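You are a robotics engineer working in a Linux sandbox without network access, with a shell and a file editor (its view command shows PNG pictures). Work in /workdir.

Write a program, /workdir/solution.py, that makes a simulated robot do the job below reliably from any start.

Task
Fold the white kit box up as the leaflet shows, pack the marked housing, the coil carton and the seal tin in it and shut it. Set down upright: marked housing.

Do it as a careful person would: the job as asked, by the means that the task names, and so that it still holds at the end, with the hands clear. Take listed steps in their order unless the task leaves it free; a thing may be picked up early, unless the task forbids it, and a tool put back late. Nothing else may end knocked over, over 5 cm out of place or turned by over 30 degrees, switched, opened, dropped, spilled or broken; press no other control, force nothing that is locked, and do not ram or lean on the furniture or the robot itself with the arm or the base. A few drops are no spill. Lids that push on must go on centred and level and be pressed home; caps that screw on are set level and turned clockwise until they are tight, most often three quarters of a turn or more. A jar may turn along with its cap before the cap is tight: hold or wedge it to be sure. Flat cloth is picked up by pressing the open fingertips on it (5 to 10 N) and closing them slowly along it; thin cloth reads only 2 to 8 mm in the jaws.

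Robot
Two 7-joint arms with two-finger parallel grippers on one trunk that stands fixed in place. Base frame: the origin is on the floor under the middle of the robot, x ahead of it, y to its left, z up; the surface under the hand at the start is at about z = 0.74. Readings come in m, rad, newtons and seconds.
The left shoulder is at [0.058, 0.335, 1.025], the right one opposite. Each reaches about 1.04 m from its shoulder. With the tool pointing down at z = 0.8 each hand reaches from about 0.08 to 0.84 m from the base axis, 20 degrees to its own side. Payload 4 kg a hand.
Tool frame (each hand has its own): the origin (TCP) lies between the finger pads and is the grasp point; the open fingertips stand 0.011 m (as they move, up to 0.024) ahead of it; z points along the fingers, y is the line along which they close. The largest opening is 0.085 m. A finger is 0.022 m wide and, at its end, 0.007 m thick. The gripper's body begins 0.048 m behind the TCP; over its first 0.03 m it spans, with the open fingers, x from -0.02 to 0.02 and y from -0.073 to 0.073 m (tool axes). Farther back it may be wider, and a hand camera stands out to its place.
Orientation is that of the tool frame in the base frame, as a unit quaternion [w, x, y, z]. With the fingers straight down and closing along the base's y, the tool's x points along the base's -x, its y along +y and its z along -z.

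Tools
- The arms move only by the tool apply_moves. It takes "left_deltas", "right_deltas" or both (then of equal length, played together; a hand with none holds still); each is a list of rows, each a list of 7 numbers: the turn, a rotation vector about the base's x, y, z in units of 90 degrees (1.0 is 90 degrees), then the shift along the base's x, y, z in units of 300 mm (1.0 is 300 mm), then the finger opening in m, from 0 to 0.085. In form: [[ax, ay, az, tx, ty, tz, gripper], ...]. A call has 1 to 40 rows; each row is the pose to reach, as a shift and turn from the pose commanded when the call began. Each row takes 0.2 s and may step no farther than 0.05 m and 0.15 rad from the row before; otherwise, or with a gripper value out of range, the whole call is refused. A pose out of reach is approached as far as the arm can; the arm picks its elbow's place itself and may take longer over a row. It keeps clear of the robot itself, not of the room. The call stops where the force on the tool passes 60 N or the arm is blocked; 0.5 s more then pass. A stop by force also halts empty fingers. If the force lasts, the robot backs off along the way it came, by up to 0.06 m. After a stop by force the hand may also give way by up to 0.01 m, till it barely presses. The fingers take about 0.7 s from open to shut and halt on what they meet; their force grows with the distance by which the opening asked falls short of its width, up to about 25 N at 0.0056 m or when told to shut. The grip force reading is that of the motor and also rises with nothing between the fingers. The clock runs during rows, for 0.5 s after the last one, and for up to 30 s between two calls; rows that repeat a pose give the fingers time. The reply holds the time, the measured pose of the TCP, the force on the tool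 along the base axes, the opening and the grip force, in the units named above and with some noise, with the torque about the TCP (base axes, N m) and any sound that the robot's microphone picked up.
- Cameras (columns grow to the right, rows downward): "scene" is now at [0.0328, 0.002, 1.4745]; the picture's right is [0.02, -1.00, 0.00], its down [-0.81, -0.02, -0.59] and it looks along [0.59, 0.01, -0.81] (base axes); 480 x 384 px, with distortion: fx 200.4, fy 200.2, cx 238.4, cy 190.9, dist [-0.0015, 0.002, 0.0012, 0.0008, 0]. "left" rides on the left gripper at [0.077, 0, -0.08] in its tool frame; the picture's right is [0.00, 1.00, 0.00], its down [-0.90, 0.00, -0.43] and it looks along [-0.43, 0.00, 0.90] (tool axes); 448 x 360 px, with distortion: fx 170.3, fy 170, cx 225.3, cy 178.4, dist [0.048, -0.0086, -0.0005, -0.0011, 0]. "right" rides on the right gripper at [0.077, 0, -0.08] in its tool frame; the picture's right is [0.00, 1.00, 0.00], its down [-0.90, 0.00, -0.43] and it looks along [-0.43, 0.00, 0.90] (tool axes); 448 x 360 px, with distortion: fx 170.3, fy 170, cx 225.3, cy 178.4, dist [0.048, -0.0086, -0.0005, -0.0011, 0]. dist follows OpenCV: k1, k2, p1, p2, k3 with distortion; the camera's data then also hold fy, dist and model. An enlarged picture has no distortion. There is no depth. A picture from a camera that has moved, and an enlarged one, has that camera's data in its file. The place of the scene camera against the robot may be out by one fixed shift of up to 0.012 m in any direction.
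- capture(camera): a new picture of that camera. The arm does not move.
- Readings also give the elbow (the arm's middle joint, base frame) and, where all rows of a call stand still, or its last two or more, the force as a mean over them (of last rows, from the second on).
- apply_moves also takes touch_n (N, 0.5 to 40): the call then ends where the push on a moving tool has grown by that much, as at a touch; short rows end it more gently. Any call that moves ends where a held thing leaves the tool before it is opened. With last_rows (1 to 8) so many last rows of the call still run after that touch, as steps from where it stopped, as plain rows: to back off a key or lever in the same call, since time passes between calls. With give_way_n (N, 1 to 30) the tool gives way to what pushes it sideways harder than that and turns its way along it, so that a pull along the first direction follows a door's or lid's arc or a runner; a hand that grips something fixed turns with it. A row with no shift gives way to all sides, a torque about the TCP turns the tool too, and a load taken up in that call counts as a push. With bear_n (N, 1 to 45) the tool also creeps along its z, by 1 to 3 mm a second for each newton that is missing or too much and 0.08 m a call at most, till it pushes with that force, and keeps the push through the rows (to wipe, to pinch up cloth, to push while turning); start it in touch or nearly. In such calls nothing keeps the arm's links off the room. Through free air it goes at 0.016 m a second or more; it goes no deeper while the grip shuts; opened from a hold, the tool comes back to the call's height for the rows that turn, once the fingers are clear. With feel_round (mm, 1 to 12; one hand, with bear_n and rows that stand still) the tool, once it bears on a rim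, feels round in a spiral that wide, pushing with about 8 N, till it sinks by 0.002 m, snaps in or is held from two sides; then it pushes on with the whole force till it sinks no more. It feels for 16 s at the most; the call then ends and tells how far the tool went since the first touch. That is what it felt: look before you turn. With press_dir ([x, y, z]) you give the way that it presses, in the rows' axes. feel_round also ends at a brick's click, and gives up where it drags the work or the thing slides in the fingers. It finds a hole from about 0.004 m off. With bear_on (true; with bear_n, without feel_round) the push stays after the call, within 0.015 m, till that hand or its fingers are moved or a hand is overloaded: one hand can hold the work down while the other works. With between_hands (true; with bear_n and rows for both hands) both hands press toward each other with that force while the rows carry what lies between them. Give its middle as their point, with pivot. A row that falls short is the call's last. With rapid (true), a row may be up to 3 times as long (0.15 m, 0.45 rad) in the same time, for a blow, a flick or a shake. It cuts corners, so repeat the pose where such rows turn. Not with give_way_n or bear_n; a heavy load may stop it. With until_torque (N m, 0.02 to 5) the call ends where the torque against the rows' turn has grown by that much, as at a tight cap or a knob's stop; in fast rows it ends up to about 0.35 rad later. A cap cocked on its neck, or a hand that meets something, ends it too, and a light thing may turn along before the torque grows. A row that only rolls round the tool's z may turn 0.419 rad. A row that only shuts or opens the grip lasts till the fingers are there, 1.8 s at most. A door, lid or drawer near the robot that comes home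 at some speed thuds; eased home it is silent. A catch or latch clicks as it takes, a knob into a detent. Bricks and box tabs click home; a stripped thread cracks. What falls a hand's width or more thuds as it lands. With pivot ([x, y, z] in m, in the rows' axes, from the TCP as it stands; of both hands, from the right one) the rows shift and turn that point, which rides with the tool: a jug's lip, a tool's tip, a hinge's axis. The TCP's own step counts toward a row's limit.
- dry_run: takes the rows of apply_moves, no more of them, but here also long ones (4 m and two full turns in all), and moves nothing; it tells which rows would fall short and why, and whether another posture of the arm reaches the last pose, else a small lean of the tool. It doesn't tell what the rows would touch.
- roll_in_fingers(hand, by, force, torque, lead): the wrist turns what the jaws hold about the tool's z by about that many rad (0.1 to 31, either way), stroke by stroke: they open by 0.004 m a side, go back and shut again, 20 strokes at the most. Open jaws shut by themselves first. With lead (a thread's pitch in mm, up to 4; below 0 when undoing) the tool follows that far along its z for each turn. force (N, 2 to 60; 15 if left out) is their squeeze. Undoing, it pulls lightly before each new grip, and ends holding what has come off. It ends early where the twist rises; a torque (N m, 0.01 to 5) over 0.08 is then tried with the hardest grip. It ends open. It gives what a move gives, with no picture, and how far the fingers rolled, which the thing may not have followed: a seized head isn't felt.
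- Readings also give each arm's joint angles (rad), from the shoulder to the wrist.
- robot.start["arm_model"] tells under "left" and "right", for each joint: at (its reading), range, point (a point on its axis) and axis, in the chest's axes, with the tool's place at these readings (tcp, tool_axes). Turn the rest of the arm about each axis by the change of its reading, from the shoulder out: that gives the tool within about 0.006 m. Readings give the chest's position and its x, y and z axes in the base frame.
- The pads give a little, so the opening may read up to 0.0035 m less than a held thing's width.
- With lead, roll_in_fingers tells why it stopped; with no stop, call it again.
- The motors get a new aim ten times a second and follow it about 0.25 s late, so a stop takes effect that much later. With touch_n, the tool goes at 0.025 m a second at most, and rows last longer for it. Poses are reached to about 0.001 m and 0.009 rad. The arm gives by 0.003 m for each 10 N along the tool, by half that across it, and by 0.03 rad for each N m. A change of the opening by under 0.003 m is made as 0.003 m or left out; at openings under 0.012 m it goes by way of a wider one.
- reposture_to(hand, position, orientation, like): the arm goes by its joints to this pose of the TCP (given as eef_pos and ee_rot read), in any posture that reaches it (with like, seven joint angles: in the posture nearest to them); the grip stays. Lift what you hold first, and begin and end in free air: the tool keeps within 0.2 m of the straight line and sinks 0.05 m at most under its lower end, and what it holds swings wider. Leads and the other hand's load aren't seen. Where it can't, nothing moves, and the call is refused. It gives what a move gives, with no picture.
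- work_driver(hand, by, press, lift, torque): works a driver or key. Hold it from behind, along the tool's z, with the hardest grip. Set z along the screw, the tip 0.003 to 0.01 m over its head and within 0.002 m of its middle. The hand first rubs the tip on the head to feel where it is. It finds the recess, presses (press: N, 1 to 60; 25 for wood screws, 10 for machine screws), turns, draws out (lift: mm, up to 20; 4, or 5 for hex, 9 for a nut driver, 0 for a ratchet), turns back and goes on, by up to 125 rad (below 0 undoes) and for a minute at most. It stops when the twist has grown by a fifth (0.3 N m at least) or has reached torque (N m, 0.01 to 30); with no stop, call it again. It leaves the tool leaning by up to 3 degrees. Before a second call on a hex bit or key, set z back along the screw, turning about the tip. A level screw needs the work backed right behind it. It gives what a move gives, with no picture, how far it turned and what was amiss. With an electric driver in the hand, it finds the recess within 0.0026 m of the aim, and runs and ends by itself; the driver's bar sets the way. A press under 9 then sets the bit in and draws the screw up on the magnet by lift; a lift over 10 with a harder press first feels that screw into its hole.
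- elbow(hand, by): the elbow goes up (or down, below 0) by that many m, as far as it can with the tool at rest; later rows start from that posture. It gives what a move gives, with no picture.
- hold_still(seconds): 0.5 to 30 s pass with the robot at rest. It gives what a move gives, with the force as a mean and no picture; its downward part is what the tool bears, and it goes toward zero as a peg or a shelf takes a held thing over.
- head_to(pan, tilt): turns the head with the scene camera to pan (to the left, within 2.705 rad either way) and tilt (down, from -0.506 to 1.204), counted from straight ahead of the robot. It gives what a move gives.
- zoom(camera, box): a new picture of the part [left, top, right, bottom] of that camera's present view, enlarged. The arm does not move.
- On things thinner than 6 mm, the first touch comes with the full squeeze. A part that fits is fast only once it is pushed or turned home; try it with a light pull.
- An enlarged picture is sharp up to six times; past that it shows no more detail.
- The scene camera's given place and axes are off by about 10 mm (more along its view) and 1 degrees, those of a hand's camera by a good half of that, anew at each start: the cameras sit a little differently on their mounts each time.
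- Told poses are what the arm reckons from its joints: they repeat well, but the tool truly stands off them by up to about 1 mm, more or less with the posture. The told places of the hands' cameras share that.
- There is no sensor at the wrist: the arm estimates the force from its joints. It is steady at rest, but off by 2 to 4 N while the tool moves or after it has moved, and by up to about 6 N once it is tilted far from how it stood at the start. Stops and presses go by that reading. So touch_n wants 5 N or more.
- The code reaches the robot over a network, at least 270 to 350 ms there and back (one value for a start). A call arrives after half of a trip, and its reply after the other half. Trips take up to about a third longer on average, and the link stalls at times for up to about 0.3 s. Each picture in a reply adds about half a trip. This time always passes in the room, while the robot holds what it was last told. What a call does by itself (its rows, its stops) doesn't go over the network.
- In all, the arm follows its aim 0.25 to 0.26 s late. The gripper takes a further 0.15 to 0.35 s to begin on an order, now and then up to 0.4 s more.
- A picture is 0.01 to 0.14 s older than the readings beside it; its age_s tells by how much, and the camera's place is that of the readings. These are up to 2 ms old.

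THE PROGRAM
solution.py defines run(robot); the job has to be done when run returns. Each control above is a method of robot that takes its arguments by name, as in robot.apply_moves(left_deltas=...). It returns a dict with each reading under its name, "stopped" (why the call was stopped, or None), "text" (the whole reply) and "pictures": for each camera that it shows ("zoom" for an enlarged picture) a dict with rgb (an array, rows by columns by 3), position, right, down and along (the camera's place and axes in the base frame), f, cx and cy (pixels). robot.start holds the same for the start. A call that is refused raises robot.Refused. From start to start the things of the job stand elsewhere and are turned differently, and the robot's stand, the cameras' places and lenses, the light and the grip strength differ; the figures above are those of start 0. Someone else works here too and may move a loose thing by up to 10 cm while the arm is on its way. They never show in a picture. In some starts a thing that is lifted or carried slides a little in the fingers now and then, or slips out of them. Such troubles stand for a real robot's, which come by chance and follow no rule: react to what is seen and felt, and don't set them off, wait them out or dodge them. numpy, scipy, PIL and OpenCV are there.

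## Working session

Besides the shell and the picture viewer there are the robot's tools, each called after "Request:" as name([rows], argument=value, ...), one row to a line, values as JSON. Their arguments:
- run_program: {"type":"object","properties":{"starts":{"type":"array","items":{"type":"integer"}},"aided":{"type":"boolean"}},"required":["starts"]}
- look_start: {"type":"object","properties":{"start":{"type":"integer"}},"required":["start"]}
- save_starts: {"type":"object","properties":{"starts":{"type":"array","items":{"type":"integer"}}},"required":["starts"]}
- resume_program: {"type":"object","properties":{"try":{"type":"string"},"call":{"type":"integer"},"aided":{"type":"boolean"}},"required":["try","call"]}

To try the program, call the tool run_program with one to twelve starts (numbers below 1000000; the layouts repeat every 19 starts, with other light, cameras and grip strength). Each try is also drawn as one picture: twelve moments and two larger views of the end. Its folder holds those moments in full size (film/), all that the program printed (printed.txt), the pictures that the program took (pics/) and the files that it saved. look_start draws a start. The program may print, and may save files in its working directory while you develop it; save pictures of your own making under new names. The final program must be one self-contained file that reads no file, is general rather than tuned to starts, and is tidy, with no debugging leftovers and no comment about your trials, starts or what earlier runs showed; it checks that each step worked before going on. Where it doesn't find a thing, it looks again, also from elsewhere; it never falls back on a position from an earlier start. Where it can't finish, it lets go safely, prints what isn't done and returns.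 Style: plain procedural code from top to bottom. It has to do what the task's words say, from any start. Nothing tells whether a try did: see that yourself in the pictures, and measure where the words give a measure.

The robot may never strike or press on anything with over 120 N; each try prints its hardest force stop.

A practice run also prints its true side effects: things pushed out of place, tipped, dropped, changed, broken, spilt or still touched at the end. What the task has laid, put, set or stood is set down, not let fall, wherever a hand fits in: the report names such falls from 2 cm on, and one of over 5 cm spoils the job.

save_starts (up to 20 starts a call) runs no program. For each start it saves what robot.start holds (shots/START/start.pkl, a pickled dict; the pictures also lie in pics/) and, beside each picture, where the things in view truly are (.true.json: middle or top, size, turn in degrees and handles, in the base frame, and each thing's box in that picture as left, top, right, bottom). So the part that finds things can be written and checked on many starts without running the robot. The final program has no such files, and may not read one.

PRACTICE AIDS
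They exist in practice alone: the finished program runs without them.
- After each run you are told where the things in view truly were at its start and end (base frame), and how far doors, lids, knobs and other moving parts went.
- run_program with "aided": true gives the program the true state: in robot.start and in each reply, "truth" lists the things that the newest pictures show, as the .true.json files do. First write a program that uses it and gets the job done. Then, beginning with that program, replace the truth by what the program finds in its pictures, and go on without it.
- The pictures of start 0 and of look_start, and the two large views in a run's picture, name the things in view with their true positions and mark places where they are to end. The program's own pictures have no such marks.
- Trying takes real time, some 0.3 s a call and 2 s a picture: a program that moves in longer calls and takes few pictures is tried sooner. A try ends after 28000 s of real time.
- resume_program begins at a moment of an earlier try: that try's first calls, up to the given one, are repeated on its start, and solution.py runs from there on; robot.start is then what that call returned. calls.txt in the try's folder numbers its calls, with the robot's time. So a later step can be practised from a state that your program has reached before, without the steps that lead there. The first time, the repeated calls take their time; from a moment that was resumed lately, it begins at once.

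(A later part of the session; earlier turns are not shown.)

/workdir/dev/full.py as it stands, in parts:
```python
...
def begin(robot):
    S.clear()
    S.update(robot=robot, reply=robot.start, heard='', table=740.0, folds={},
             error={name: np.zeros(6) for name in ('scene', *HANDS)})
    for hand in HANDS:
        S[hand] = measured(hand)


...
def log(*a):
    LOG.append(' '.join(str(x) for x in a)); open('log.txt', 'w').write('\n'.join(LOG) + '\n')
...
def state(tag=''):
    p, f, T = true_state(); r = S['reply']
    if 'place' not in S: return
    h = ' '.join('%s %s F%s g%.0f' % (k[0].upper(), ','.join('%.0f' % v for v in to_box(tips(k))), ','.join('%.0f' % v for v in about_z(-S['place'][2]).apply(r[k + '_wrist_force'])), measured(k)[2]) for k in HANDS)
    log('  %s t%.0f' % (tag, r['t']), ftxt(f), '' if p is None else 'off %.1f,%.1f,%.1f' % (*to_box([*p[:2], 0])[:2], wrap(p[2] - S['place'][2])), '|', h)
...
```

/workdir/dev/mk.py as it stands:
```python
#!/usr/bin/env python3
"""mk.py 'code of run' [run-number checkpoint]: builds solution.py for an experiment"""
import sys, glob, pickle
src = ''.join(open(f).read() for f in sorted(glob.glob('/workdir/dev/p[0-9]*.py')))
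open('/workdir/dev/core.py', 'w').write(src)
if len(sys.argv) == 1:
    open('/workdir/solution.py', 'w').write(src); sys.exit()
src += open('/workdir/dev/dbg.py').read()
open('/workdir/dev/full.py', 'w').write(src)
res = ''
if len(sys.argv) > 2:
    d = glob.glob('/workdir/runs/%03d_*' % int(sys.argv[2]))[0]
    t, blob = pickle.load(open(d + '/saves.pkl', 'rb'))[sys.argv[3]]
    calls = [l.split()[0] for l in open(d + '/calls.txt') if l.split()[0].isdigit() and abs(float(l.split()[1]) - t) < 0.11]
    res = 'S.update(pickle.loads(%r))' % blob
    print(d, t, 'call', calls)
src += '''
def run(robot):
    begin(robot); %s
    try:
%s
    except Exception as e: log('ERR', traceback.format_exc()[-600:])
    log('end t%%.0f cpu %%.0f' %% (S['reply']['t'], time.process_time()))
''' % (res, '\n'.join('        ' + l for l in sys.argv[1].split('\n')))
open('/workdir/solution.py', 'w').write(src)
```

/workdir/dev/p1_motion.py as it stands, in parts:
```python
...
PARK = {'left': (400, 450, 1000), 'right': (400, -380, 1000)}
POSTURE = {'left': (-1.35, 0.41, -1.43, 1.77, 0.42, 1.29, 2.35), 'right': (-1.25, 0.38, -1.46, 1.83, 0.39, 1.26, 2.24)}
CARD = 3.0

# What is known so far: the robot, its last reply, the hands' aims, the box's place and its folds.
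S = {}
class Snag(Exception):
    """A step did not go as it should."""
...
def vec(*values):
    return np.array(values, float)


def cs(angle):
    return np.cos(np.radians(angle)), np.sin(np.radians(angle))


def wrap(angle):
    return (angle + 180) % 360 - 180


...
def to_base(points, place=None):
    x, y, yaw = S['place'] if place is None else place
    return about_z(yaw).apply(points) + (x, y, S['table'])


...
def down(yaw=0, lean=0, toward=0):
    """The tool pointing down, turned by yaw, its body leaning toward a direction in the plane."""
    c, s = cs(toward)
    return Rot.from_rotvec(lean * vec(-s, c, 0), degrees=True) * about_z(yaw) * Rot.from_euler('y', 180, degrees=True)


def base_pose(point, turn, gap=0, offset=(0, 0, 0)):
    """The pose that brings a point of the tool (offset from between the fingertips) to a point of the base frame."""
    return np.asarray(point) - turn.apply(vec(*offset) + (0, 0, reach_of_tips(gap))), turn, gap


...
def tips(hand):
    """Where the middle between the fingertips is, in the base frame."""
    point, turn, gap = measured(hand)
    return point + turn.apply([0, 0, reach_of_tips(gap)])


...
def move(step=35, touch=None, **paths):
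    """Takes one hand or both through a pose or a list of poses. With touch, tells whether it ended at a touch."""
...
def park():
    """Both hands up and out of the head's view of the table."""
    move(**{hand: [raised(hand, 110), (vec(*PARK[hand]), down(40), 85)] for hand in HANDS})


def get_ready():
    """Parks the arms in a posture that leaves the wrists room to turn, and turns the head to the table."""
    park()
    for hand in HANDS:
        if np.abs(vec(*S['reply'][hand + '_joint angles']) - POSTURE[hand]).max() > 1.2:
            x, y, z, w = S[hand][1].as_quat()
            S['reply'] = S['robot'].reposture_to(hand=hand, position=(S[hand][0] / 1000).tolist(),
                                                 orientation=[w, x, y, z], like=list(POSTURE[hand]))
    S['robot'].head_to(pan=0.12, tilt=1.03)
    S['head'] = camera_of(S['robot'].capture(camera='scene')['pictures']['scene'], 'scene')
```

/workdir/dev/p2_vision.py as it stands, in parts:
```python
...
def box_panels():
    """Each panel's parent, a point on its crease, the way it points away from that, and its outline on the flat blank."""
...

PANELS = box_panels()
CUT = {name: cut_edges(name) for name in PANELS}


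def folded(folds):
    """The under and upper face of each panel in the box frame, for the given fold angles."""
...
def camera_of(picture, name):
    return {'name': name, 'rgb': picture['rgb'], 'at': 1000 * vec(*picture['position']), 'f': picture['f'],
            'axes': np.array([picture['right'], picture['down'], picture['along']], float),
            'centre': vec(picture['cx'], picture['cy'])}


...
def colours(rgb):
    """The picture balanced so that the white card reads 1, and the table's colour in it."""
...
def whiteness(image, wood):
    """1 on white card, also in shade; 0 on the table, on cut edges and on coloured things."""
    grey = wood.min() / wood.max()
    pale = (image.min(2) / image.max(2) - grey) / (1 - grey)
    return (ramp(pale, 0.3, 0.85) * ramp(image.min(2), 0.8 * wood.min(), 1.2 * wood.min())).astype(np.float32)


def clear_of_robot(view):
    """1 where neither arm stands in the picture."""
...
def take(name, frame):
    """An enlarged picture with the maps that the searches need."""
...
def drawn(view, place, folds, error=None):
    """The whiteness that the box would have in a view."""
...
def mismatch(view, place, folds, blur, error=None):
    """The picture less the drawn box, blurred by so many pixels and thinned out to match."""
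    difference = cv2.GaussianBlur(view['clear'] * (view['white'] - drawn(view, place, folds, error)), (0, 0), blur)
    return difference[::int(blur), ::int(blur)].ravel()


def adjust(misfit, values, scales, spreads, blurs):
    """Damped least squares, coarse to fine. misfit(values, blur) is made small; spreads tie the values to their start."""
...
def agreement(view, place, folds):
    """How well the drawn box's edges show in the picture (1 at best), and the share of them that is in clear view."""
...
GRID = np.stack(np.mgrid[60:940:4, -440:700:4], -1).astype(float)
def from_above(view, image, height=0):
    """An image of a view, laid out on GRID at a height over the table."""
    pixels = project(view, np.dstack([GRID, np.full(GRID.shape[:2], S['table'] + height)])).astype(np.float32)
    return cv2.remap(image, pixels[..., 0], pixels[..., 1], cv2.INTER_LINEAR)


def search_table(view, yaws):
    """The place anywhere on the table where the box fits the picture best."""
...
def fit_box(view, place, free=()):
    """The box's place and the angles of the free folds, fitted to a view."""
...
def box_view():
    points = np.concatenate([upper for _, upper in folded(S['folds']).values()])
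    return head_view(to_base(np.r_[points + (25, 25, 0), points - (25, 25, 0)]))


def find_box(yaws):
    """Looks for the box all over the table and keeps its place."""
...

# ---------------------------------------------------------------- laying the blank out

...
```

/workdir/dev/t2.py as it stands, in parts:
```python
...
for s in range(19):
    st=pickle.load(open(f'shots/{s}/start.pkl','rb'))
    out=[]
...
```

View /workdir/pics/a.png

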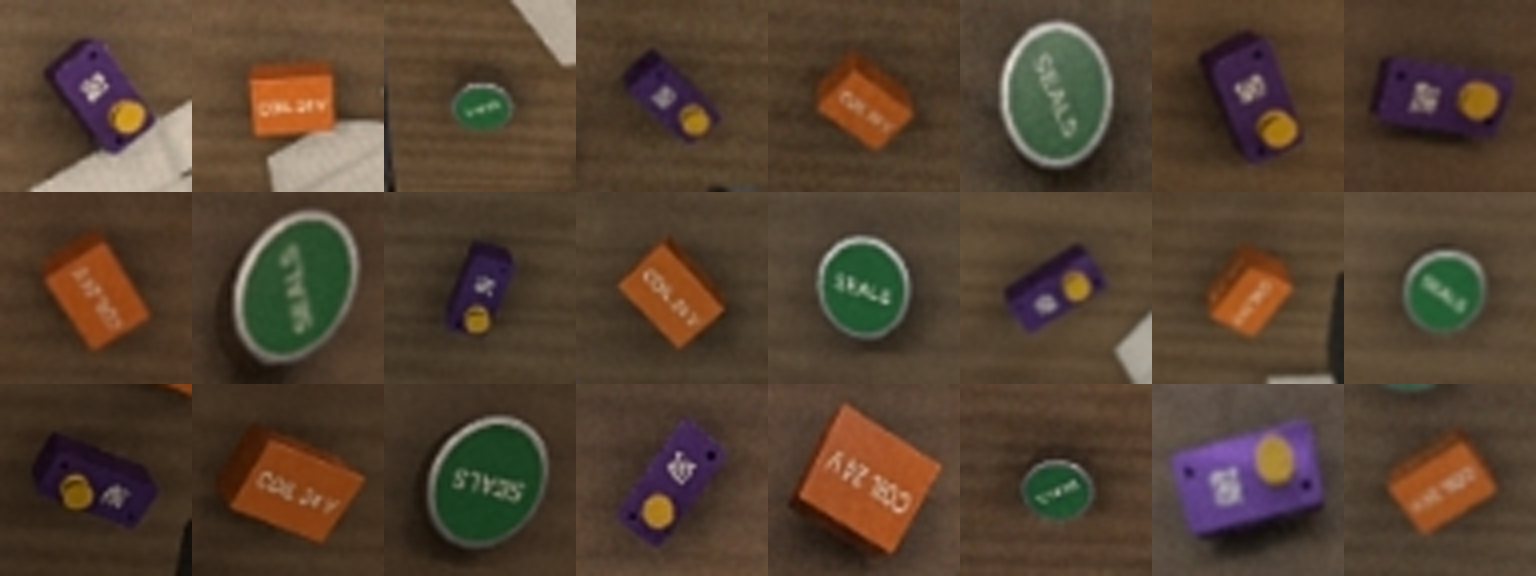

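```bash
cd /workdir; python3 - <<'E'
s=open('dev/p2_vision.py').read()
s=s[:s.index('# ---------------------------------------------------------------- laying the blank out')]
s+='''def look(free=()):
    """Fits the box anew in the head's picture, with the angles of the free folds. Tells how far it has moved."""
    before = S['place']
    view = box_view()
    place, folds = fit_box(view, before, free)
    quality, share = agreement(view, place, folds)
    if quality < 0.5 or share < 0.15:
        find_box(before[2] + np.arange(-40, 41, 10))
        place, folds = fit_box(box_view(), S['place'], free)
    S['place'], S['folds'] = place, folds
    return np.linalg.norm(place[:2] - before[:2]) + 2 * abs(place[2] - before[2])


def calibrate(stations):
    """Measures how the cameras sit on their mounts, from pictures of the flat blank taken at stations round it."""
    views = []
    middle = to_base(vec(*BLANK_MIDDLE, 0))
    for hand in stations:
        for x, y, yaw in stations[hand]:
            move(**{hand: base_pose(middle + (x, y, 170), down(yaw), 85)})
            views.append(take(hand, (56, 0, 392, 270)))
        move(**{hand: (vec(*PARK[hand]), down(40), 85)})
    views.append(box_view())
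    names = [*stations, 'scene']

    def errors(values):
        return dict(zip(names, values[3:].reshape(-1, 6)))

    def misfit(values, blur):
        return np.concatenate([mismatch(view, values[:3], {}, blur, errors(values)[view['name']]) for view in views])

    values = adjust(misfit, np.r_[S['place'], np.zeros(6 * len(names))], [0.7, 0.7, 0.4] + [0.7, 0.7, 0.7, 0.1, 0.1, 0.1] * len(names),
                    [100, 100, 10] + [6, 6, 6, 0.6, 0.6, 0.6] * len(stations) + [12, 12, 12, 1.2, 1.2, 1.2], (20, 8, 3, 1.5))
    errors_before = dict(S['error'])
    S['error'].update(errors(values))
    if min(agreement(view, values[:3], {})[0] for view in views) < 0.6:
        S['error'] = errors_before
        raise Snag('the pictures of the blank do not agree')
    S['place'] = values[:3]


# ---------------------------------------------------------------- finding the things to pack

def item_colour(view, name):
    """1 where a view shows the item's colour."""
    red, green, blue = np.moveaxis(view['image'], 2, 0)
    if name == 'marked housing':
        found = (blue > 1.25 * green) & (red > 1.12 * green)
    elif name == 'coil carton':
        found = (red > 1.5 * blue * view['wood'][0] / view['wood'][2]) & (red > 1.55 * green) & (green > 1.4 * blue)
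    else:
        found = (green > 1.2 * red) & (green > 1.1 * blue)
    return found.astype(np.float32)


def spot(view, name):
    """Roughly where an item stands, or None."""
    seen = from_above(view, view['clear'] * item_colour(view, name), 0.7 * ITEMS[name][2]) > 0.5
    seen = cv2.morphologyEx(seen.astype(np.uint8), cv2.MORPH_CLOSE, np.ones((3, 3)))
    count, labels, stats, _ = cv2.connectedComponentsWithStats(cv2.morphologyEx(seen, cv2.MORPH_OPEN, np.ones((3, 3))))
    blobs = [(stats[i, 4], *GRID[labels == i].mean(0)) for i in range(1, count) if stats[i, 4] > 25 and stats[i, 2:4].max() < 26]
    blobs = [blob for blob in blobs if blob[2] < 480]
    return vec(*max(blobs)[1:]) if blobs else None

'''
s=s.replace("PANELS = box_panels()\n","PANELS = box_panels()\nBLANK_MIDDLE = (0, 50)\n")
open('dev/p2_vision.py','w').write(s)
s=open('dev/p1_motion.py').read()
s=s.replace("""POSTURE = {'left': (-1.35, 0.41, -1.43, 1.77, 0.42, 1.29, 2.35), 'right': (-1.25, 0.38, -1.46, 1.83, 0.39, 1.26, 2.24)}
CARD = 3.0
""","""POSTURE = {'left': (-1.2, 0.38, -1.15, 1.79, 0.37, 1.21, 2.39), 'right': (-1.09, 0.36, -1.24, 1.84, 0.37, 1.2, 2.18)}
CARD = 3.0
ITEMS = {'marked housing': (60, 28, 28), 'coil carton': (50, 36, 30), 'seal tin': (48, 48, 21)}
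""")
open('dev/p1_motion.py','w').write(s)
E
cat > dev/p3_layout.py <<'E'

# ---------------------------------------------------------------- laying the blank out

def working_room():
    """Box-frame points that cover the blank and the room round it that the fingers need."""
    zones = ((152, -125, 260), (90, -160, -125), (30, -225, -160))
    return np.array([(x, y, 0) for half, low, high in zones for x in np.linspace(-half, half, half // 10)
                     for y in np.linspace(low, high, (high - low) // 20 + 2)])


def survey(view):
    """The table's near edge, and maps of the distance to the leaflet and to the items."""
    def distances(taken):
        return 4 * cv2.distanceTransform((~taken).astype(np.uint8), cv2.DIST_L2, 5)

    blank = cv2.dilate(from_above(view, drawn(view, S['place'], S['folds'])), np.ones((5, 5))) > 0.2
    white = (from_above(view, view['clear'] * view['white']) > 0.7) & ~blank & (GRID[..., 0] > S['place'][0])
    leaflet = cv2.morphologyEx(white.astype(np.uint8), cv2.MORPH_OPEN, np.ones((5, 5))) > 0
    items = np.zeros_like(leaflet)
    for name, size in ITEMS.items():
        at = spot(view, name)
        if at is not None:
            items |= np.linalg.norm(GRID - at, axis=2) < size[0] / 2 + 3
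    image = from_above(view, view['image'])
    top = cv2.morphologyEx(((image[..., 0] > 1.2 * image[..., 2]) | blank).astype(np.uint8), cv2.MORPH_OPEN, np.ones((9, 9)))
    ahead = np.abs(GRID[0, :, 1] - 170) < 200
    return np.median(GRID[top[:, ahead].argmax(0), 0, 0]) + 8, distances(leaflet), distances(items)


def room_at(distances, points):
    cells = np.clip(np.round((points[..., :2] - GRID[0, 0]) / 4).astype(int), 0, np.array(distances.shape) - 1)
    return distances[cells[..., 0], cells[..., 1]]


def plan_slide(view):
    """Places of the blank along a way to where both hands can work on it, squared up with its lid to the left."""
    edge, to_leaflet, to_items = survey(view)
    zone, outline = working_room(), np.concatenate([under for under, _ in folded({}).values()])

    def awkwardness(goal):
        room = min(room_at(to_items, zone + goal).min(), room_at(to_leaflet, zone + goal).min() - 25)
        return 4 * max(0, 15 - room) + 3 * max(0, edge + 145 - goal[0]) + 0.15 * abs(goal[0] - 430) + 0.25 * abs(goal[1] - 140)

    goal = min((vec(x, y, 0) for x in range(320, 561, 5) for y in range(110, 251, 5)), key=awkwardness)
    yaw, middle = wrap(S['place'][2]), vec(*BLANK_MIDDLE, 0)

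    def way(via):
        knots = np.array([(*to_base(middle)[:2], yaw), (*via, yaw), (*via, 0), goal + middle])
        legs = np.concatenate([np.linspace(a, b, 13)[1:] for a, b in zip(knots, knots[1:])])
        c, s = cs(legs[:, 2])
        return legs - np.c_[c * middle[0] - s * middle[1], s * middle[0] + c * middle[1], 0 * c]

    def risk(places):
        turns = Rot.from_euler('z', places[:, 2], degrees=True).as_matrix()
        points = outline @ turns.transpose(0, 2, 1) + places[:, None]
        room = np.minimum(room_at(np.minimum(to_leaflet, to_items), points), points[..., 0] - 125).min(1)
        lengths = np.linalg.norm(np.diff(np.r_[[(*S['place'][:2], yaw)], places], axis=0) * (1, 1, 3), axis=1)
        return (lengths * (1 + (np.maximum(0, 25 - room) / 5) ** 2)).sum()

    return min((way((x, y)) for x in np.arange(edge + 100, 620, 15) for y in range(60, 381, 15)), key=risk)


def slide_blank(places):
    """Presses the left hand's open fingertips on the blank's floor and takes it along a way."""
    own_yaw = 90 - wrap(S['place'][2]) / 2 if abs(wrap(S['place'][2])) > 40 else 45

    def on_floor(place, height):
        return base_pose(to_base(vec(0, 18, height), place), down(own_yaw + place[2] - 0), 70)

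    start = vec(*S['place'][:2], wrap(S['place'][2]))
    move(left=[on_floor(start, 120), on_floor(start, 30)])
    if look() > 15:
        raise Snag('the blank has moved')
    if not move(left=on_floor(start, -25), touch=8):
        raise Snag('the table was not felt')
    S['table'] = tips('left')[2] - CARD
    move(left=[on_floor(place, -4) for place in [start, *places]], step=18)
    S['place'] = places[-1]
    move(left=[S['left'], on_floor(places[-1], 40)])


def lay_out():
    for _ in range(5):
        park()
        places = plan_slide(find_box(range(-180, 180, 10)))
        if S.get('laid') and np.linalg.norm((places[-1] - S['place']) * (1, 1, 4)) < 25:
            return
        log('plan', S['place'], places[[11, 23, 35]])
        slide_blank(places)
        S['laid'] = True
        state('slid'); log(S['table'])
    raise Snag('the blank does not stay where it is put')

E
python3 dev/mk.py "get_ready(); log(vec(*S['reply']['left_joint angles']), vec(*S['reply']['right_joint angles'])); find_box(range(-180,180,10)); state('found')
calibrate({'left': [(-70,0,0)]}); state('cal'); log(S['error'])
lay_out(); state('laid')
calibrate({'left': [(-70, 100, 10), (-70, -60, 10), (50, 20, 165)], 'right': [(-70, -80, 0), (-70, 60, 0), (0, -140, 90), (50, -20, 165)]}); state('cal'); log(S['error']); checkpoint('laid')"
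cat > dev/t1.py <<'E'
import sys,time; sys.path.insert(0,'/workdir/dev')
from full import *
import json
I=[]
for s in range(19):
    class R: start=pickle.load(open(f'shots/{s}/start.pkl','rb'))
    begin(R); v=camera_of(R.start['pictures']['scene'],'scene')
    v['image'],v['wood']=colours(v['rgb']); v['white']=whiteness(v['image'],v['wood']); v['clear']=clear_of_robot(v)
    p0=search_table(v,range(-180,180,10)); S['place'],_=fit_box(v,p0)
    t=time.time(); P=plan_slide(v); e,a,b=survey(v)
    print(s,'edge',e,S['place'],P[[11,23,35]].ravel(),[spot(v,n) is not None for n in ITEMS],'%.1f'%(time.time()-t))
    im=from_above(v,v['rgb'][...,::-1].copy()); im[a==0]//=2; im[(b>0)&(b<5)]=(0,255,255); im[int((e-60)/4)]=(255,0,0)
    for p,col in [(q,(0,160,0)) for q in P[11:24:3]]+[(P[-1],(0,0,255))]:
        for u,_ in folded({}).values(): cv2.polylines(im,[((to_base(u,p)[:,:2]-GRID[0,0])/4)[:,::-1].astype(np.int32)],True,col)
    im=cv2.resize(im[::-1,::-1],None,fx=1.3,fy=1.3); cv2.putText(im,str(s),(5,20),0,0.7,(0,255,0),2); I.append(im)
I.append(I[0]*0)
cv2.imwrite('pics/a.png',np.vstack([np.hstack(I[r*5:r*5+5]) for r in range(4)]))
E
python3 dev/t1.py
```

```text
0 edge 356.0 [ 566.4   64.1 -145.2] [ 532.5  251.1 -145.2  561.   160.     0.   540.   165.     0. ] [True, True, False] 0.2
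1 edge 208.0 [340.3  63.7  -6.3] [347.6  70.3  -6.3 353.   70.    0.  430.  155.    0. ] [True, True, True] 0.3
2 edge 220.0 [425.  233.7  -9.8] [416.5 205.7  -9.8 425.  205.    0.  430.  185.    0. ] [True, True, True] 0.2
3 edge 248.0 [498.5 164.4  57.8] [495.3 168.4  57.8 453.  145.    0.  430.  160.    0. ] [True, True, True] 0.2
4 edge 236.0 [463.2 155.2   5.1] [445.5 145.2   5.1 441.  145.    0.  430.  140.    0. ] [True, True, True] 0.3
5 edge 340.0 [ 495.1   45.  -124.9] [ 474.   118.6 -124.9  515.    40.     0.   485.   140.     0. ] [True, True, True] 0.2
6 edge 232.0 [382.7 186.7  36.6] [436.8 199.9  36.6 407.  190.    0.  425.  195.    0. ] [True, True, True] 0.3
7 edge 208.0 [395.3 198.1  19.7] [429.8 222.9  19.7 413.  220.    0.  425.  220.    0. ] [True, True, False] 0.3
8 edge 188.0 [362.7 167.6 175.4] [367.  259.8 175.4 363.  160.    0.  365.  140.    0. ] [True, True, True] 0.3
9 edge 244.0 [448.  269.9 -12.4] [438.3 266.2 -12.4 449.  265.    0.  440.  250.    0. ] [True, True, True] 0.3
10 edge 204.0 [398.8 141.3  -3. ] [376.4 175.1  -3.  379.  175.    0.  430.  190.    0. ] [True, True, True] 0.3
11 edge 332.0 [575.3 188.9 174.3] [527.  214.8 174.3 522.  115.    0.  480.  140.    0. ] [True, True, True] 0.2
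12 edge 276.0 [484.2 140.8  -3.4] [463.  145.1  -3.4 466.  145.    0.  430.  140.    0. ] [True, True, True] 0.2
13 edge 264.0 [411.4 164.4  20.4] [441.5 163.1  20.4 424.  160.    0.  430.  160.    0. ] [True, True, True] 0.3
14 edge 200.0 [361.1 139.8 -11.5] [380.  146.  -11.5 390.  145.    0.  405.  140.    0. ] [True, True, True] 0.3
15 edge 356.0 [513.4 136.1 -15.7] [502.5 131.9 -15.7 516.  130.    0.  505.  140.    0. ] [True, True, True] 0.2
16 edge 256.0 [399.  181.8  23.6] [406.  179.2  23.6 386.  175.    0.  400.  170.    0. ] [True, True, True] 0.3
17 edge 244.0 [431.2  76.6  18.5] [434.9  87.6  18.5 419.   85.    0.  430.  140.    0. ] [True, True, True] 0.3
18 edge 208.0 [468.1 188.8  -5.5] [438.2 190.2  -5.5 443.  190.    0.  430.  190.    0. ] [True, True, True] 0.3
```

View /workdir/pics/a.png

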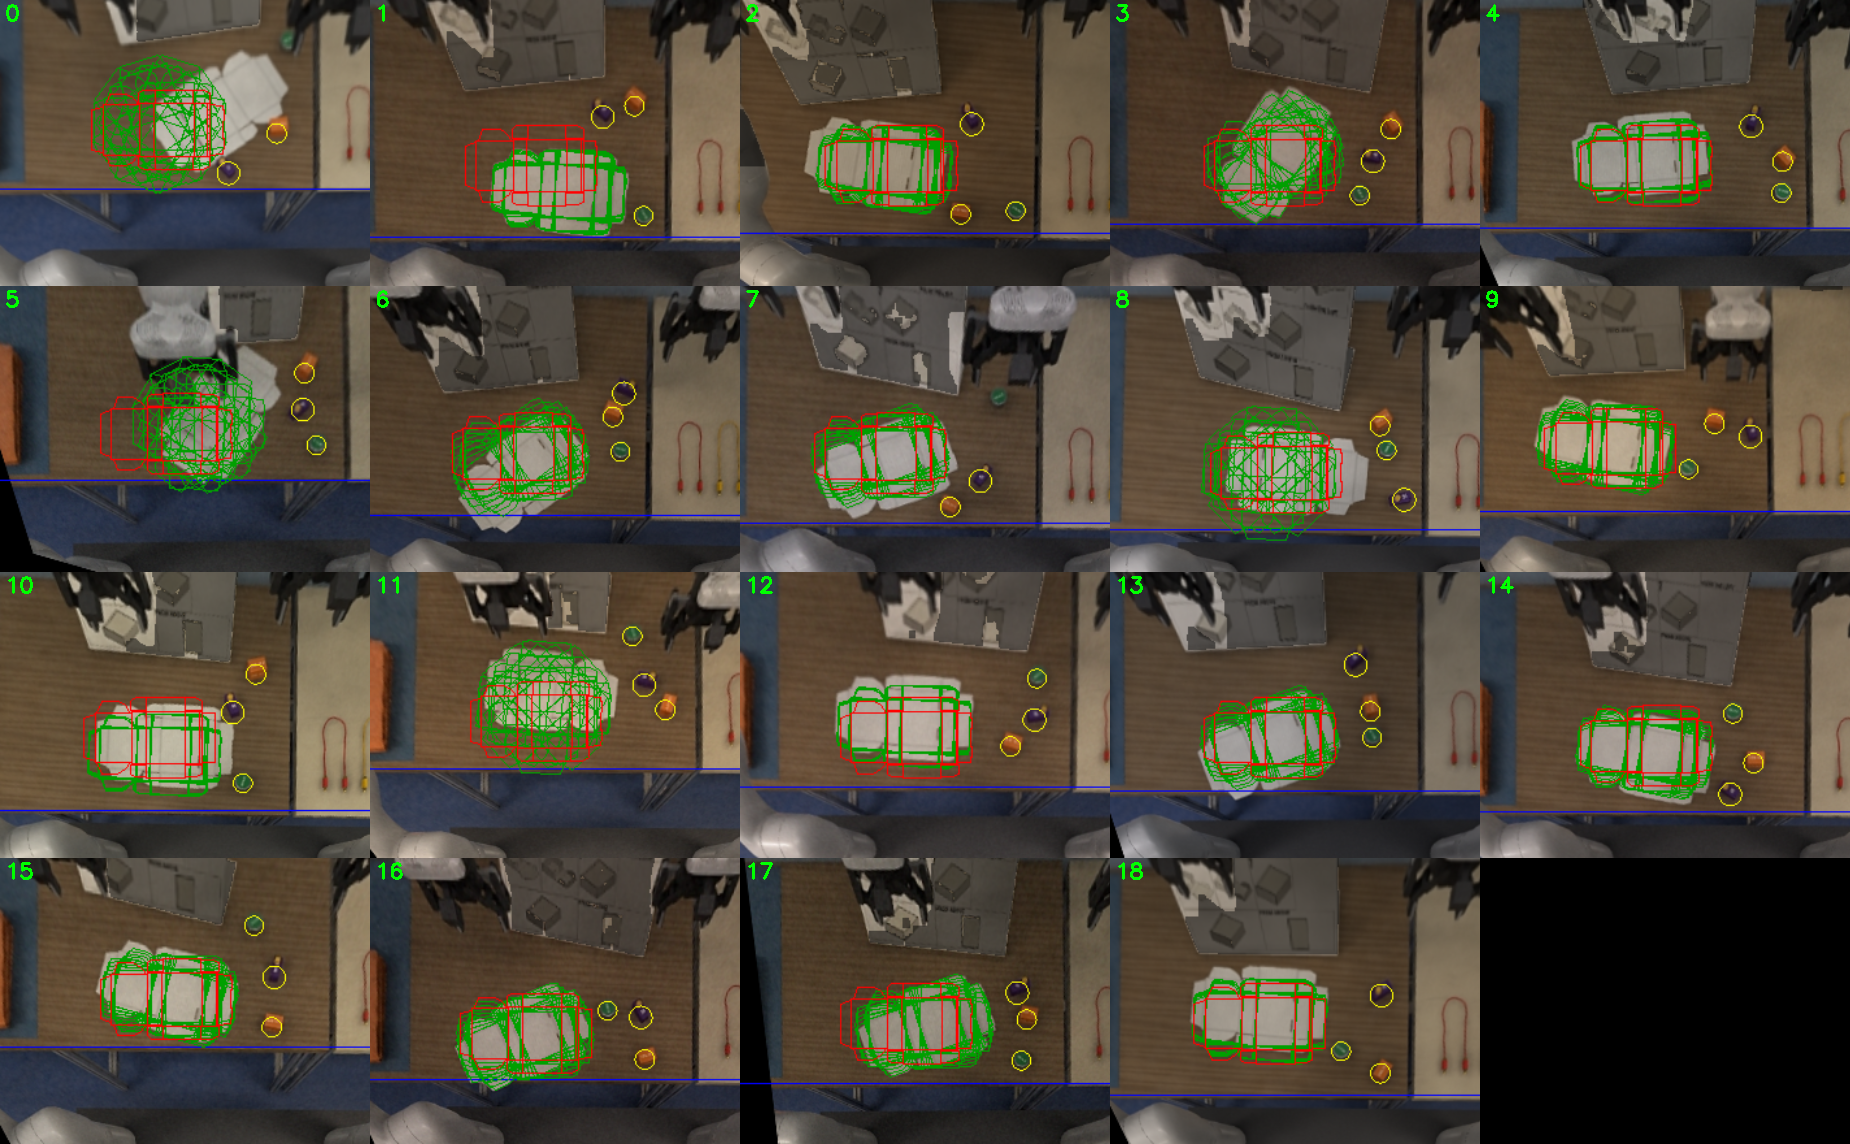

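Request:
run_program(starts=[0,2,5,8,9], aided=true)

```text
start 0: the program crashed; ended at 5 s after 4 calls; force stops 0; side effects: none; picture: runs/036_start0/film.png
truly, at the start (base frame, m): white kit box middle [0.553, 0.071, 0.741], turned -147.0 degrees; marked housing middle [0.404, 0.014, 0.756], turned -137.0 degrees; white kit box inside top [0.553, 0.069, 0.743], turned -147.0 degrees; coil carton middle [0.516, -0.14, 0.755], turned 95.0 degrees; seal tin middle [0.767, -0.172, 0.75], turned -65.0 degrees; white kit box inner wall middle [0.481, 0.182, 0.741], turned to 0.0 degrees (shut 90.0, open 0.0); white kit box wall top middle [0.494, 0.161, 0.741], turned to -0.0 degrees (shut 90.0, open 0.0); white kit box front wall middle [0.507, 0.141, 0.741], turned to -0.0 degrees (shut 90.0, open 0.0); white kit box left front ear middle [0.593, 0.198, 0.741], turned to -0.0 degrees (shut 90.0, open 0.0); white kit box right front ear middle [0.42, 0.086, 0.741], turned to -0.0 degrees (shut 90.0, open 0.0); white kit box right back ear middle [0.511, -0.055, 0.741], turned to 0.0 degrees (shut 90.0, open 0.0); white kit box left side middle [0.639, 0.127, 0.741], turned to 0.0 degrees (shut 90.0, open 0.0); white kit box right lid wing middle [0.563, -0.117, 0.741], turned to 0.0 degrees (shut 90.0, open 0.0); white kit box right side middle [0.466, 0.015, 0.741], turned to 0.0 degrees (shut 90.0, open 0.0); red plug middle [0.441, -0.355, 0.747], turned -90.0 degrees; white kit box back wall middle [0.598, 0.001, 0.741], turned to -0.0 degrees (shut 90.0, open 0.0)
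truly, at the end (base frame, m): white kit box middle [0.553, 0.071, 0.741], turned -147.0 degrees; marked housing middle [0.404, 0.014, 0.756], turned -137.0 degrees; white kit box inside top [0.553, 0.069, 0.743], turned -147.0 degrees; coil carton middle [0.516, -0.14, 0.755], turned 95.0 degrees; seal tin middle [0.767, -0.172, 0.75], turned -65.0 degrees; red plug middle [0.441, -0.355, 0.747], turned -90.0 degrees; red plug middle [0.441, -0.415, 0.747], turned -90.0 degrees; yellow plug middle [0.441, -0.475, 0.747], turned -90.0 degrees; red air hose middle [0.56, -0.385, 0.743]; white kit box inner wall middle [0.481, 0.182, 0.741], turned to 0.0 degrees (shut 90.0, open 0.0); white kit box wall top middle [0.494, 0.161, 0.741], turned to -0.0 degrees (shut 90.0, open 0.0); white kit box right lid wing middle [0.563, -0.117, 0.741], turned to 0.0 degrees (shut 90.0, open 0.0); white kit box left front ear middle [0.593, 0.198, 0.741], turned to -0.0 degrees (shut 90.0, open 0.0); white kit box front wall middle [0.507, 0.141, 0.741], turned to -0.0 degrees (shut 90.0, open 0.0); white kit box right back ear middle [0.511, -0.055, 0.741], turned to 0.0 degrees (shut 90.0, open 0.0); white kit box right front ear middle [0.42, 0.086, 0.741], turned to -0.0 degrees (shut 90.0, open 0.0)
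truly, parts that move: white kit box inner wall turns from 90 (shut) to 0 (open) degrees: 0 at the start, 0 to 0 on the way, 0 at the end; white kit box wall top turns from 90 (shut) to 0 (open) degrees: -0 at the start, -0 to -0 on the way, -0 at the end; white kit box front wall turns from 90 (shut) to 0 (open) degrees: -0 at the start, -0 to -0 on the way, -0 at the end; white kit box left front ear turns from 90 (shut) to 0 (open) degrees: -0 at the start, -0 to -0 on the way, -0 at the end; white kit box right front ear turns from 90 (shut) to 0 (open) degrees: -0 at the start, -0 to -0 on the way, -0 at the end; white kit box right back ear turns from 90 (shut) to 0 (open) degrees: 0 at the start, 0 to 0 on the way, 0 at the end; white kit box left side turns from 90 (shut) to 0 (open) degrees: 0 at the start, 0 to 0 on the way, 0 at the end; white kit box right lid wing turns from 90 (shut) to 0 (open) degrees: 0 at the start, 0 to 0 on the way, 0 at the end
Traceback (most recent call last):
  File "solution.py", line 640, in run
    log('end t%.0f cpu %.0f' % (S['reply']['t'], time.process_time()))
                                ~~~~~~~~~~^^^^^
KeyError: 't'

start 2: the program crashed; ended at 21 s after 5 calls; force stops 0; side effects: none; picture: runs/036_start2/film.png
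truly, at the start (base frame, m): white kit box middle [0.402, 0.226, 0.741], turned -9.0 degrees; marked housing middle [0.545, -0.005, 0.756], turned -150.0 degrees; white kit box inside top [0.403, 0.227, 0.743], turned -9.0 degrees; coil carton middle [0.263, 0.018, 0.755], turned 80.0 degrees; seal tin middle [0.271, -0.143, 0.75], turned 60.0 degrees; leaflet middle [0.695, 0.298, 0.873], turned -85.0 degrees; white kit box right lid wing middle [0.519, 0.374, 0.741], turned to 0.0 degrees (shut 90.0, open 0.0); white kit box right back ear middle [0.517, 0.292, 0.741], turned to 0.0 degrees (shut 90.0, open 0.0); white kit box lid middle [0.427, 0.385, 0.741], turned to -0.0 degrees (shut 90.0, open 0.0); white kit box lid flap middle [0.438, 0.458, 0.741], turned to 0.0 degrees (shut 90.0, open 0.0); white kit box back wall middle [0.415, 0.308, 0.741], turned to -0.0 degrees (shut 90.0, open 0.0); white kit box right side middle [0.504, 0.21, 0.741], turned to 0.0 degrees (shut 90.0, open 0.0); white kit box left lid wing middle [0.336, 0.402, 0.741], turned to 0.0 degrees (shut 90.0, open 0.0); red air hose middle [0.41, -0.335, 0.743]; white kit box left back ear middle [0.313, 0.323, 0.741], turned to 0.0 degrees (shut 90.0, open 0.0); white kit box right front ear middle [0.491, 0.126, 0.741], turned to -0.0 degrees (shut 90.0, open 0.0)
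truly, at the end (base frame, m): white kit box middle [0.402, 0.226, 0.741], turned -9.0 degrees; marked housing middle [0.545, -0.005, 0.756], turned -150.0 degrees; white kit box inside top [0.403, 0.227, 0.743], turned -9.0 degrees; coil carton middle [0.263, 0.018, 0.755], turned 80.0 degrees; seal tin middle [0.271, -0.143, 0.75], turned 60.0 degrees; red air hose middle [0.41, -0.335, 0.743]; white kit box lid flap middle [0.438, 0.458, 0.741], turned to 0.0 degrees (shut 90.0, open 0.0); white kit box lid middle [0.427, 0.385, 0.741], turned to -0.0 degrees (shut 90.0, open 0.0); white kit box left lid wing middle [0.336, 0.402, 0.741], turned to 0.0 degrees (shut 90.0, open 0.0); red plug middle [0.291, -0.365, 0.747], turned -90.0 degrees; yellow plug middle [0.291, -0.425, 0.747], turned -90.0 degrees; red plug middle [0.291, -0.305, 0.747], turned -90.0 degrees; white kit box right lid wing middle [0.519, 0.374, 0.741], turned to 0.0 degrees (shut 90.0, open 0.0); white kit box back wall middle [0.415, 0.308, 0.741], turned to -0.0 degrees (shut 90.0, open 0.0); white kit box left back ear middle [0.313, 0.323, 0.741], turned to 0.0 degrees (shut 90.0, open 0.0); white kit box right back ear middle [0.517, 0.292, 0.741], turned to 0.0 degrees (shut 90.0, open 0.0)
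truly, parts that move: white kit box right lid wing turns from 90 (shut) to 0 (open) degrees: 0 at the start, 0 to 0 on the way, 0 at the end; white kit box right back ear turns from 90 (shut) to 0 (open) degrees: 0 at the start, 0 to 0 on the way, 0 at the end; white kit box lid turns from 90 (shut) to 0 (open) degrees: -0 at the start, -0 to -0 on the way, -0 at the end; white kit box lid flap turns from 90 (shut) to 0 (open) degrees: 0 at the start, 0 to 0 on the way, 0 at the end; white kit box back wall turns from 90 (shut) to 0 (open) degrees: -0 at the start, -0 to -0 on the way, -0 at the end; white kit box right side turns from 90 (shut) to 0 (open) degrees: 0 at the start, 0 to 0 on the way, 0 at the end; white kit box left lid wing turns from 90 (shut) to 0 (open) degrees: 0 at the start, 0 to 0 on the way, 0 at the end; white kit box left back ear turns from 90 (shut) to 0 (open) degrees: 0 at the start, 0 to 0 on the way, 0 at the end
Traceback (most recent call last):
  File "solution.py", line 640, in run
    log('end t%.0f cpu %.0f' % (S['reply']['t'], time.process_time()))
                                ~~~~~~~~~~^^^^^
KeyError: 't'

start 5: the program crashed; ended at 20 s after 6 calls; force stops 0; side effects: none; picture: runs/036_start5/film.png
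truly, at the start (base frame, m): white kit box middle [0.502, 0.044, 0.741], turned -126.0 degrees; marked housing middle [0.545, -0.213, 0.756], turned -53.0 degrees; white kit box inside top [0.504, 0.043, 0.743], turned -126.0 degrees; coil carton middle [0.663, -0.235, 0.755], turned -30.0 degrees; seal tin middle [0.441, -0.263, 0.75], turned 55.0 degrees; white kit box right front ear middle [0.373, 0.01, 0.741], turned to -0.0 degrees (shut 90.0, open 0.0); white kit box wall top middle [0.415, 0.107, 0.741], turned to -0.0 degrees (shut 90.0, open 0.0); white kit box inner wall middle [0.395, 0.121, 0.741], turned to 0.0 degrees (shut 90.0, open 0.0); white kit box front wall middle [0.435, 0.092, 0.741], turned to -0.0 degrees (shut 90.0, open 0.0); white kit box right side middle [0.442, -0.04, 0.741], turned to 0.0 degrees (shut 90.0, open 0.0); red plug middle [0.441, -0.455, 0.747], turned -90.0 degrees; white kit box left front ear middle [0.494, 0.177, 0.741], turned to -0.0 degrees (shut 90.0, open 0.0); white kit box right back ear middle [0.509, -0.088, 0.741], turned to 0.0 degrees (shut 90.0, open 0.0); white kit box back wall middle [0.57, -0.005, 0.741], turned to -0.0 degrees (shut 90.0, open 0.0); white kit box left side middle [0.563, 0.127, 0.741], turned to 0.0 degrees (shut 90.0, open 0.0); red plug middle [0.441, -0.515, 0.747], turned -90.0 degrees
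truly, at the end (base frame, m): white kit box middle [0.502, 0.044, 0.741], turned -126.0 degrees; marked housing middle [0.545, -0.213, 0.756], turned -53.0 degrees; white kit box inside top [0.504, 0.043, 0.743], turned -126.0 degrees; coil carton middle [0.663, -0.235, 0.755], turned -30.0 degrees; seal tin middle [0.441, -0.263, 0.75], turned 55.0 degrees; red plug middle [0.441, -0.455, 0.747], turned -90.0 degrees; red plug middle [0.441, -0.515, 0.747], turned -90.0 degrees; red air hose middle [0.56, -0.485, 0.743]; yellow plug middle [0.441, -0.575, 0.747], turned -90.0 degrees; white kit box left front ear middle [0.494, 0.177, 0.741], turned to -0.0 degrees (shut 90.0, open 0.0); folded work t-shirt middle [0.578, 0.738, 0.77], turned -89.0 degrees; white kit box right lid wing middle [0.581, -0.128, 0.741], turned to 0.0 degrees (shut 90.0, open 0.0); white kit box right back ear middle [0.509, -0.088, 0.741], turned to 0.0 degrees (shut 90.0, open 0.0); white kit box inner wall middle [0.395, 0.121, 0.741], turned to 0.0 degrees (shut 90.0, open 0.0); folded work t-shirt middle [0.585, 0.741, 0.751], turned -91.0 degrees; white kit box right side middle [0.442, -0.04, 0.741], turned to 0.0 degrees (shut 90.0, open 0.0)
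truly, parts that move: white kit box right front ear turns from 90 (shut) to 0 (open) degrees: -0 at the start, -0 to -0 on the way, -0 at the end; white kit box wall top turns from 90 (shut) to 0 (open) degrees: -0 at the start, -0 to -0 on the way, -0 at the end; white kit box inner wall turns from 90 (shut) to 0 (open) degrees: 0 at the start, 0 to 0 on the way, 0 at the end; white kit box front wall turns from 90 (shut) to 0 (open) degrees: -0 at the start, -0 to -0 on the way, -0 at the end; white kit box right side turns from 90 (shut) to 0 (open) degrees: 0 at the start, 0 to 0 on the way, 0 at the end; white kit box left front ear turns from 90 (shut) to 0 (open) degrees: -0 at the start, -0 to -0 on the way, -0 at the end; white kit box right back ear turns from 90 (shut) to 0 (open) degrees: 0 at the start, 0 to 0 on the way, 0 at the end; white kit box back wall turns from 90 (shut) to 0 (open) degrees: -0 at the start, -0 to -0 on the way, -0 at the end
Traceback (most recent call last):
  File "solution.py", line 640, in run
    log('end t%.0f cpu %.0f' % (S['reply']['t'], time.process_time()))
                                ~~~~~~~~~~^^^^^
KeyError: 't'

start 8: the program crashed; ended at 6 s after 4 calls; force stops 0; side effects: none; picture: runs/036_start8/film.png
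truly, at the start (base frame, m): white kit box middle [0.376, 0.166, 0.741], turned 175.0 degrees; marked housing middle [0.296, -0.182, 0.756], turned -79.0 degrees; white kit box inside top [0.376, 0.164, 0.743], turned 175.0 degrees; coil carton middle [0.518, -0.124, 0.755], turned -56.0 degrees; seal tin middle [0.439, -0.143, 0.75], turned -28.0 degrees; leaflet middle [0.696, 0.18, 0.873], turned -103.0 degrees; white kit box left side middle [0.479, 0.158, 0.741], turned to 0.0 degrees (shut 90.0, open 0.0); white kit box left front ear middle [0.486, 0.243, 0.741], turned to -0.0 degrees (shut 90.0, open 0.0); white kit box left back ear middle [0.472, 0.075, 0.741], turned to 0.0 degrees (shut 90.0, open 0.0); white kit box front wall middle [0.383, 0.249, 0.741], turned to -0.0 degrees (shut 90.0, open 0.0); white kit box lid flap middle [0.357, -0.068, 0.741], turned to 0.0 degrees (shut 90.0, open 0.0); white kit box wall top middle [0.385, 0.274, 0.741], turned to -0.0 degrees (shut 90.0, open 0.0); white kit box inner wall middle [0.387, 0.298, 0.741], turned to 0.0 degrees (shut 90.0, open 0.0); white kit box left lid wing middle [0.455, -0.005, 0.741], turned to 0.0 degrees (shut 90.0, open 0.0); white kit box back wall middle [0.369, 0.083, 0.741], turned to -0.0 degrees (shut 90.0, open 0.0); white kit box lid middle [0.363, 0.005, 0.741], turned to -0.0 degrees (shut 90.0, open 0.0)
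truly, at the end (base frame, m): white kit box middle [0.376, 0.166, 0.741], turned 175.0 degrees; marked housing middle [0.296, -0.182, 0.756], turned -79.0 degrees; white kit box inside top [0.376, 0.164, 0.743], turned 175.0 degrees; coil carton middle [0.518, -0.124, 0.755], turned -56.0 degrees; seal tin middle [0.439, -0.143, 0.75], turned -28.0 degrees; red air hose middle [0.41, -0.385, 0.743]; red plug middle [0.291, -0.355, 0.747], turned -90.0 degrees; red plug middle [0.291, -0.415, 0.747], turned -90.0 degrees; yellow plug middle [0.291, -0.475, 0.747], turned -90.0 degrees; white kit box inner wall middle [0.387, 0.298, 0.741], turned to 0.0 degrees (shut 90.0, open 0.0); white kit box wall top middle [0.385, 0.274, 0.741], turned to -0.0 degrees (shut 90.0, open 0.0); white kit box front wall middle [0.383, 0.249, 0.741], turned to -0.0 degrees (shut 90.0, open 0.0); white kit box left front ear middle [0.486, 0.243, 0.741], turned to -0.0 degrees (shut 90.0, open 0.0); white kit box right front ear middle [0.281, 0.26, 0.741], turned to -0.0 degrees (shut 90.0, open 0.0); white kit box left side middle [0.479, 0.158, 0.741], turned to 0.0 degrees (shut 90.0, open 0.0); white kit box right side middle [0.273, 0.175, 0.741], turned to 0.0 degrees (shut 90.0, open 0.0)
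truly, parts that move: white kit box left side turns from 90 (shut) to 0 (open) degrees: 0 at the start, 0 to 0 on the way, 0 at the end; white kit box left front ear turns from 90 (shut) to 0 (open) degrees: -0 at the start, -0 to -0 on the way, -0 at the end; white kit box left back ear turns from 90 (shut) to 0 (open) degrees: 0 at the start, 0 to 0 on the way, 0 at the end; white kit box front wall turns from 90 (shut) to 0 (open) degrees: -0 at the start, -0 to -0 on the way, -0 at the end; white kit box lid flap turns from 90 (shut) to 0 (open) degrees: 0 at the start, 0 to 0 on the way, 0 at the end; white kit box wall top turns from 90 (shut) to 0 (open) degrees: -0 at the start, -0 to -0 on the way, -0 at the end; white kit box inner wall turns from 90 (shut) to 0 (open) degrees: 0 at the start, 0 to 0 on the way, 0 at the end; white kit box left lid wing turns from 90 (shut) to 0 (open) degrees: 0 at the start, 0 to 0 on the way, 0 at the end
Traceback (most recent call last):
  File "solution.py", line 640, in run
    log('end t%.0f cpu %.0f' % (S['reply']['t'], time.process_time()))
                                ~~~~~~~~~~^^^^^
KeyError: 't'

start 9: the program crashed; ended at 6 s after 4 calls; force stops 0; side effects: none; picture: runs/036_start9/film.png
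truly, at the start (base frame, m): white kit box middle [0.458, 0.259, 0.741], turned -13.0 degrees; marked housing middle [0.495, -0.148, 0.756], turned -162.0 degrees; white kit box inside top [0.458, 0.261, 0.743], turned -13.0 degrees; coil carton middle [0.524, -0.039, 0.755], turned 77.0 degrees; seal tin middle [0.377, 0.044, 0.75], turned -128.0 degrees; white kit box inner wall middle [0.428, 0.13, 0.741], turned to 0.0 degrees (shut 90.0, open 0.0); white kit box back wall middle [0.476, 0.341, 0.741], turned to -0.0 degrees (shut 90.0, open 0.0); white kit box wall top middle [0.433, 0.154, 0.741], turned to -0.0 degrees (shut 90.0, open 0.0); white kit box left back ear middle [0.376, 0.363, 0.741], turned to 0.0 degrees (shut 90.0, open 0.0); white kit box left side middle [0.357, 0.282, 0.741], turned to 0.0 degrees (shut 90.0, open 0.0); white kit box lid middle [0.494, 0.417, 0.741], turned to -0.0 degrees (shut 90.0, open 0.0); white kit box right front ear middle [0.539, 0.153, 0.741], turned to -0.0 degrees (shut 90.0, open 0.0); white kit box front wall middle [0.439, 0.178, 0.741], turned to -0.0 degrees (shut 90.0, open 0.0); white kit box right back ear middle [0.576, 0.317, 0.741], turned to 0.0 degrees (shut 90.0, open 0.0); white kit box right side middle [0.558, 0.236, 0.741], turned to 0.0 degrees (shut 90.0, open 0.0); white kit box left lid wing middle [0.404, 0.44, 0.741], turned to 0.0 degrees (shut 90.0, open 0.0)
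truly, at the end (base frame, m): white kit box middle [0.458, 0.259, 0.741], turned -13.0 degrees; marked housing middle [0.495, -0.148, 0.756], turned -162.0 degrees; white kit box inside top [0.458, 0.261, 0.743], turned -13.0 degrees; coil carton middle [0.524, -0.039, 0.755], turned 77.0 degrees; seal tin middle [0.377, 0.044, 0.75], turned -128.0 degrees; white kit box left lid wing middle [0.404, 0.44, 0.741], turned to 0.0 degrees (shut 90.0, open 0.0); red plug middle [0.341, -0.365, 0.747], turned -90.0 degrees; yellow plug middle [0.341, -0.425, 0.747], turned -90.0 degrees; red air hose middle [0.46, -0.335, 0.743]; red plug middle [0.341, -0.305, 0.747], turned -90.0 degrees; white kit box left back ear middle [0.376, 0.363, 0.741], turned to 0.0 degrees (shut 90.0, open 0.0); white kit box lid middle [0.494, 0.417, 0.741], turned to -0.0 degrees (shut 90.0, open 0.0); white kit box lid flap middle [0.51, 0.488, 0.741], turned to 0.0 degrees (shut 90.0, open 0.0); white kit box back wall middle [0.476, 0.341, 0.741], turned to -0.0 degrees (shut 90.0, open 0.0); white kit box left side middle [0.357, 0.282, 0.741], turned to 0.0 degrees (shut 90.0, open 0.0); white kit box right lid wing middle [0.585, 0.398, 0.741], turned to 0.0 degrees (shut 90.0, open 0.0)
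truly, parts that move: white kit box inner wall turns from 90 (shut) to 0 (open) degrees: 0 at the start, 0 to 0 on the way, 0 at the end; white kit box back wall turns from 90 (shut) to 0 (open) degrees: -0 at the start, -0 to -0 on the way, -0 at the end; white kit box wall top turns from 90 (shut) to 0 (open) degrees: -0 at the start, -0 to -0 on the way, -0 at the end; white kit box left back ear turns from 90 (shut) to 0 (open) degrees: 0 at the start, 0 to 0 on the way, 0 at the end; white kit box left side turns from 90 (shut) to 0 (open) degrees: 0 at the start, 0 to 0 on the way, 0 at the end; white kit box lid turns from 90 (shut) to 0 (open) degrees: -0 at the start, -0 to -0 on the way, -0 at the end; white kit box right front ear turns from 90 (shut) to 0 (open) degrees: -0 at the start, -0 to -0 on the way, -0 at the end; white kit box front wall turns from 90 (shut) to 0 (open) degrees: -0 at the start, -0 to -0 on the way, -0 at the end
Traceback (most recent call last):
  File "solution.py", line 640, in run
    log('end t%.0f cpu %.0f' % (S['reply']['t'], time.process_time()))
                                ~~~~~~~~~~^^^^^
KeyError: 't'
```

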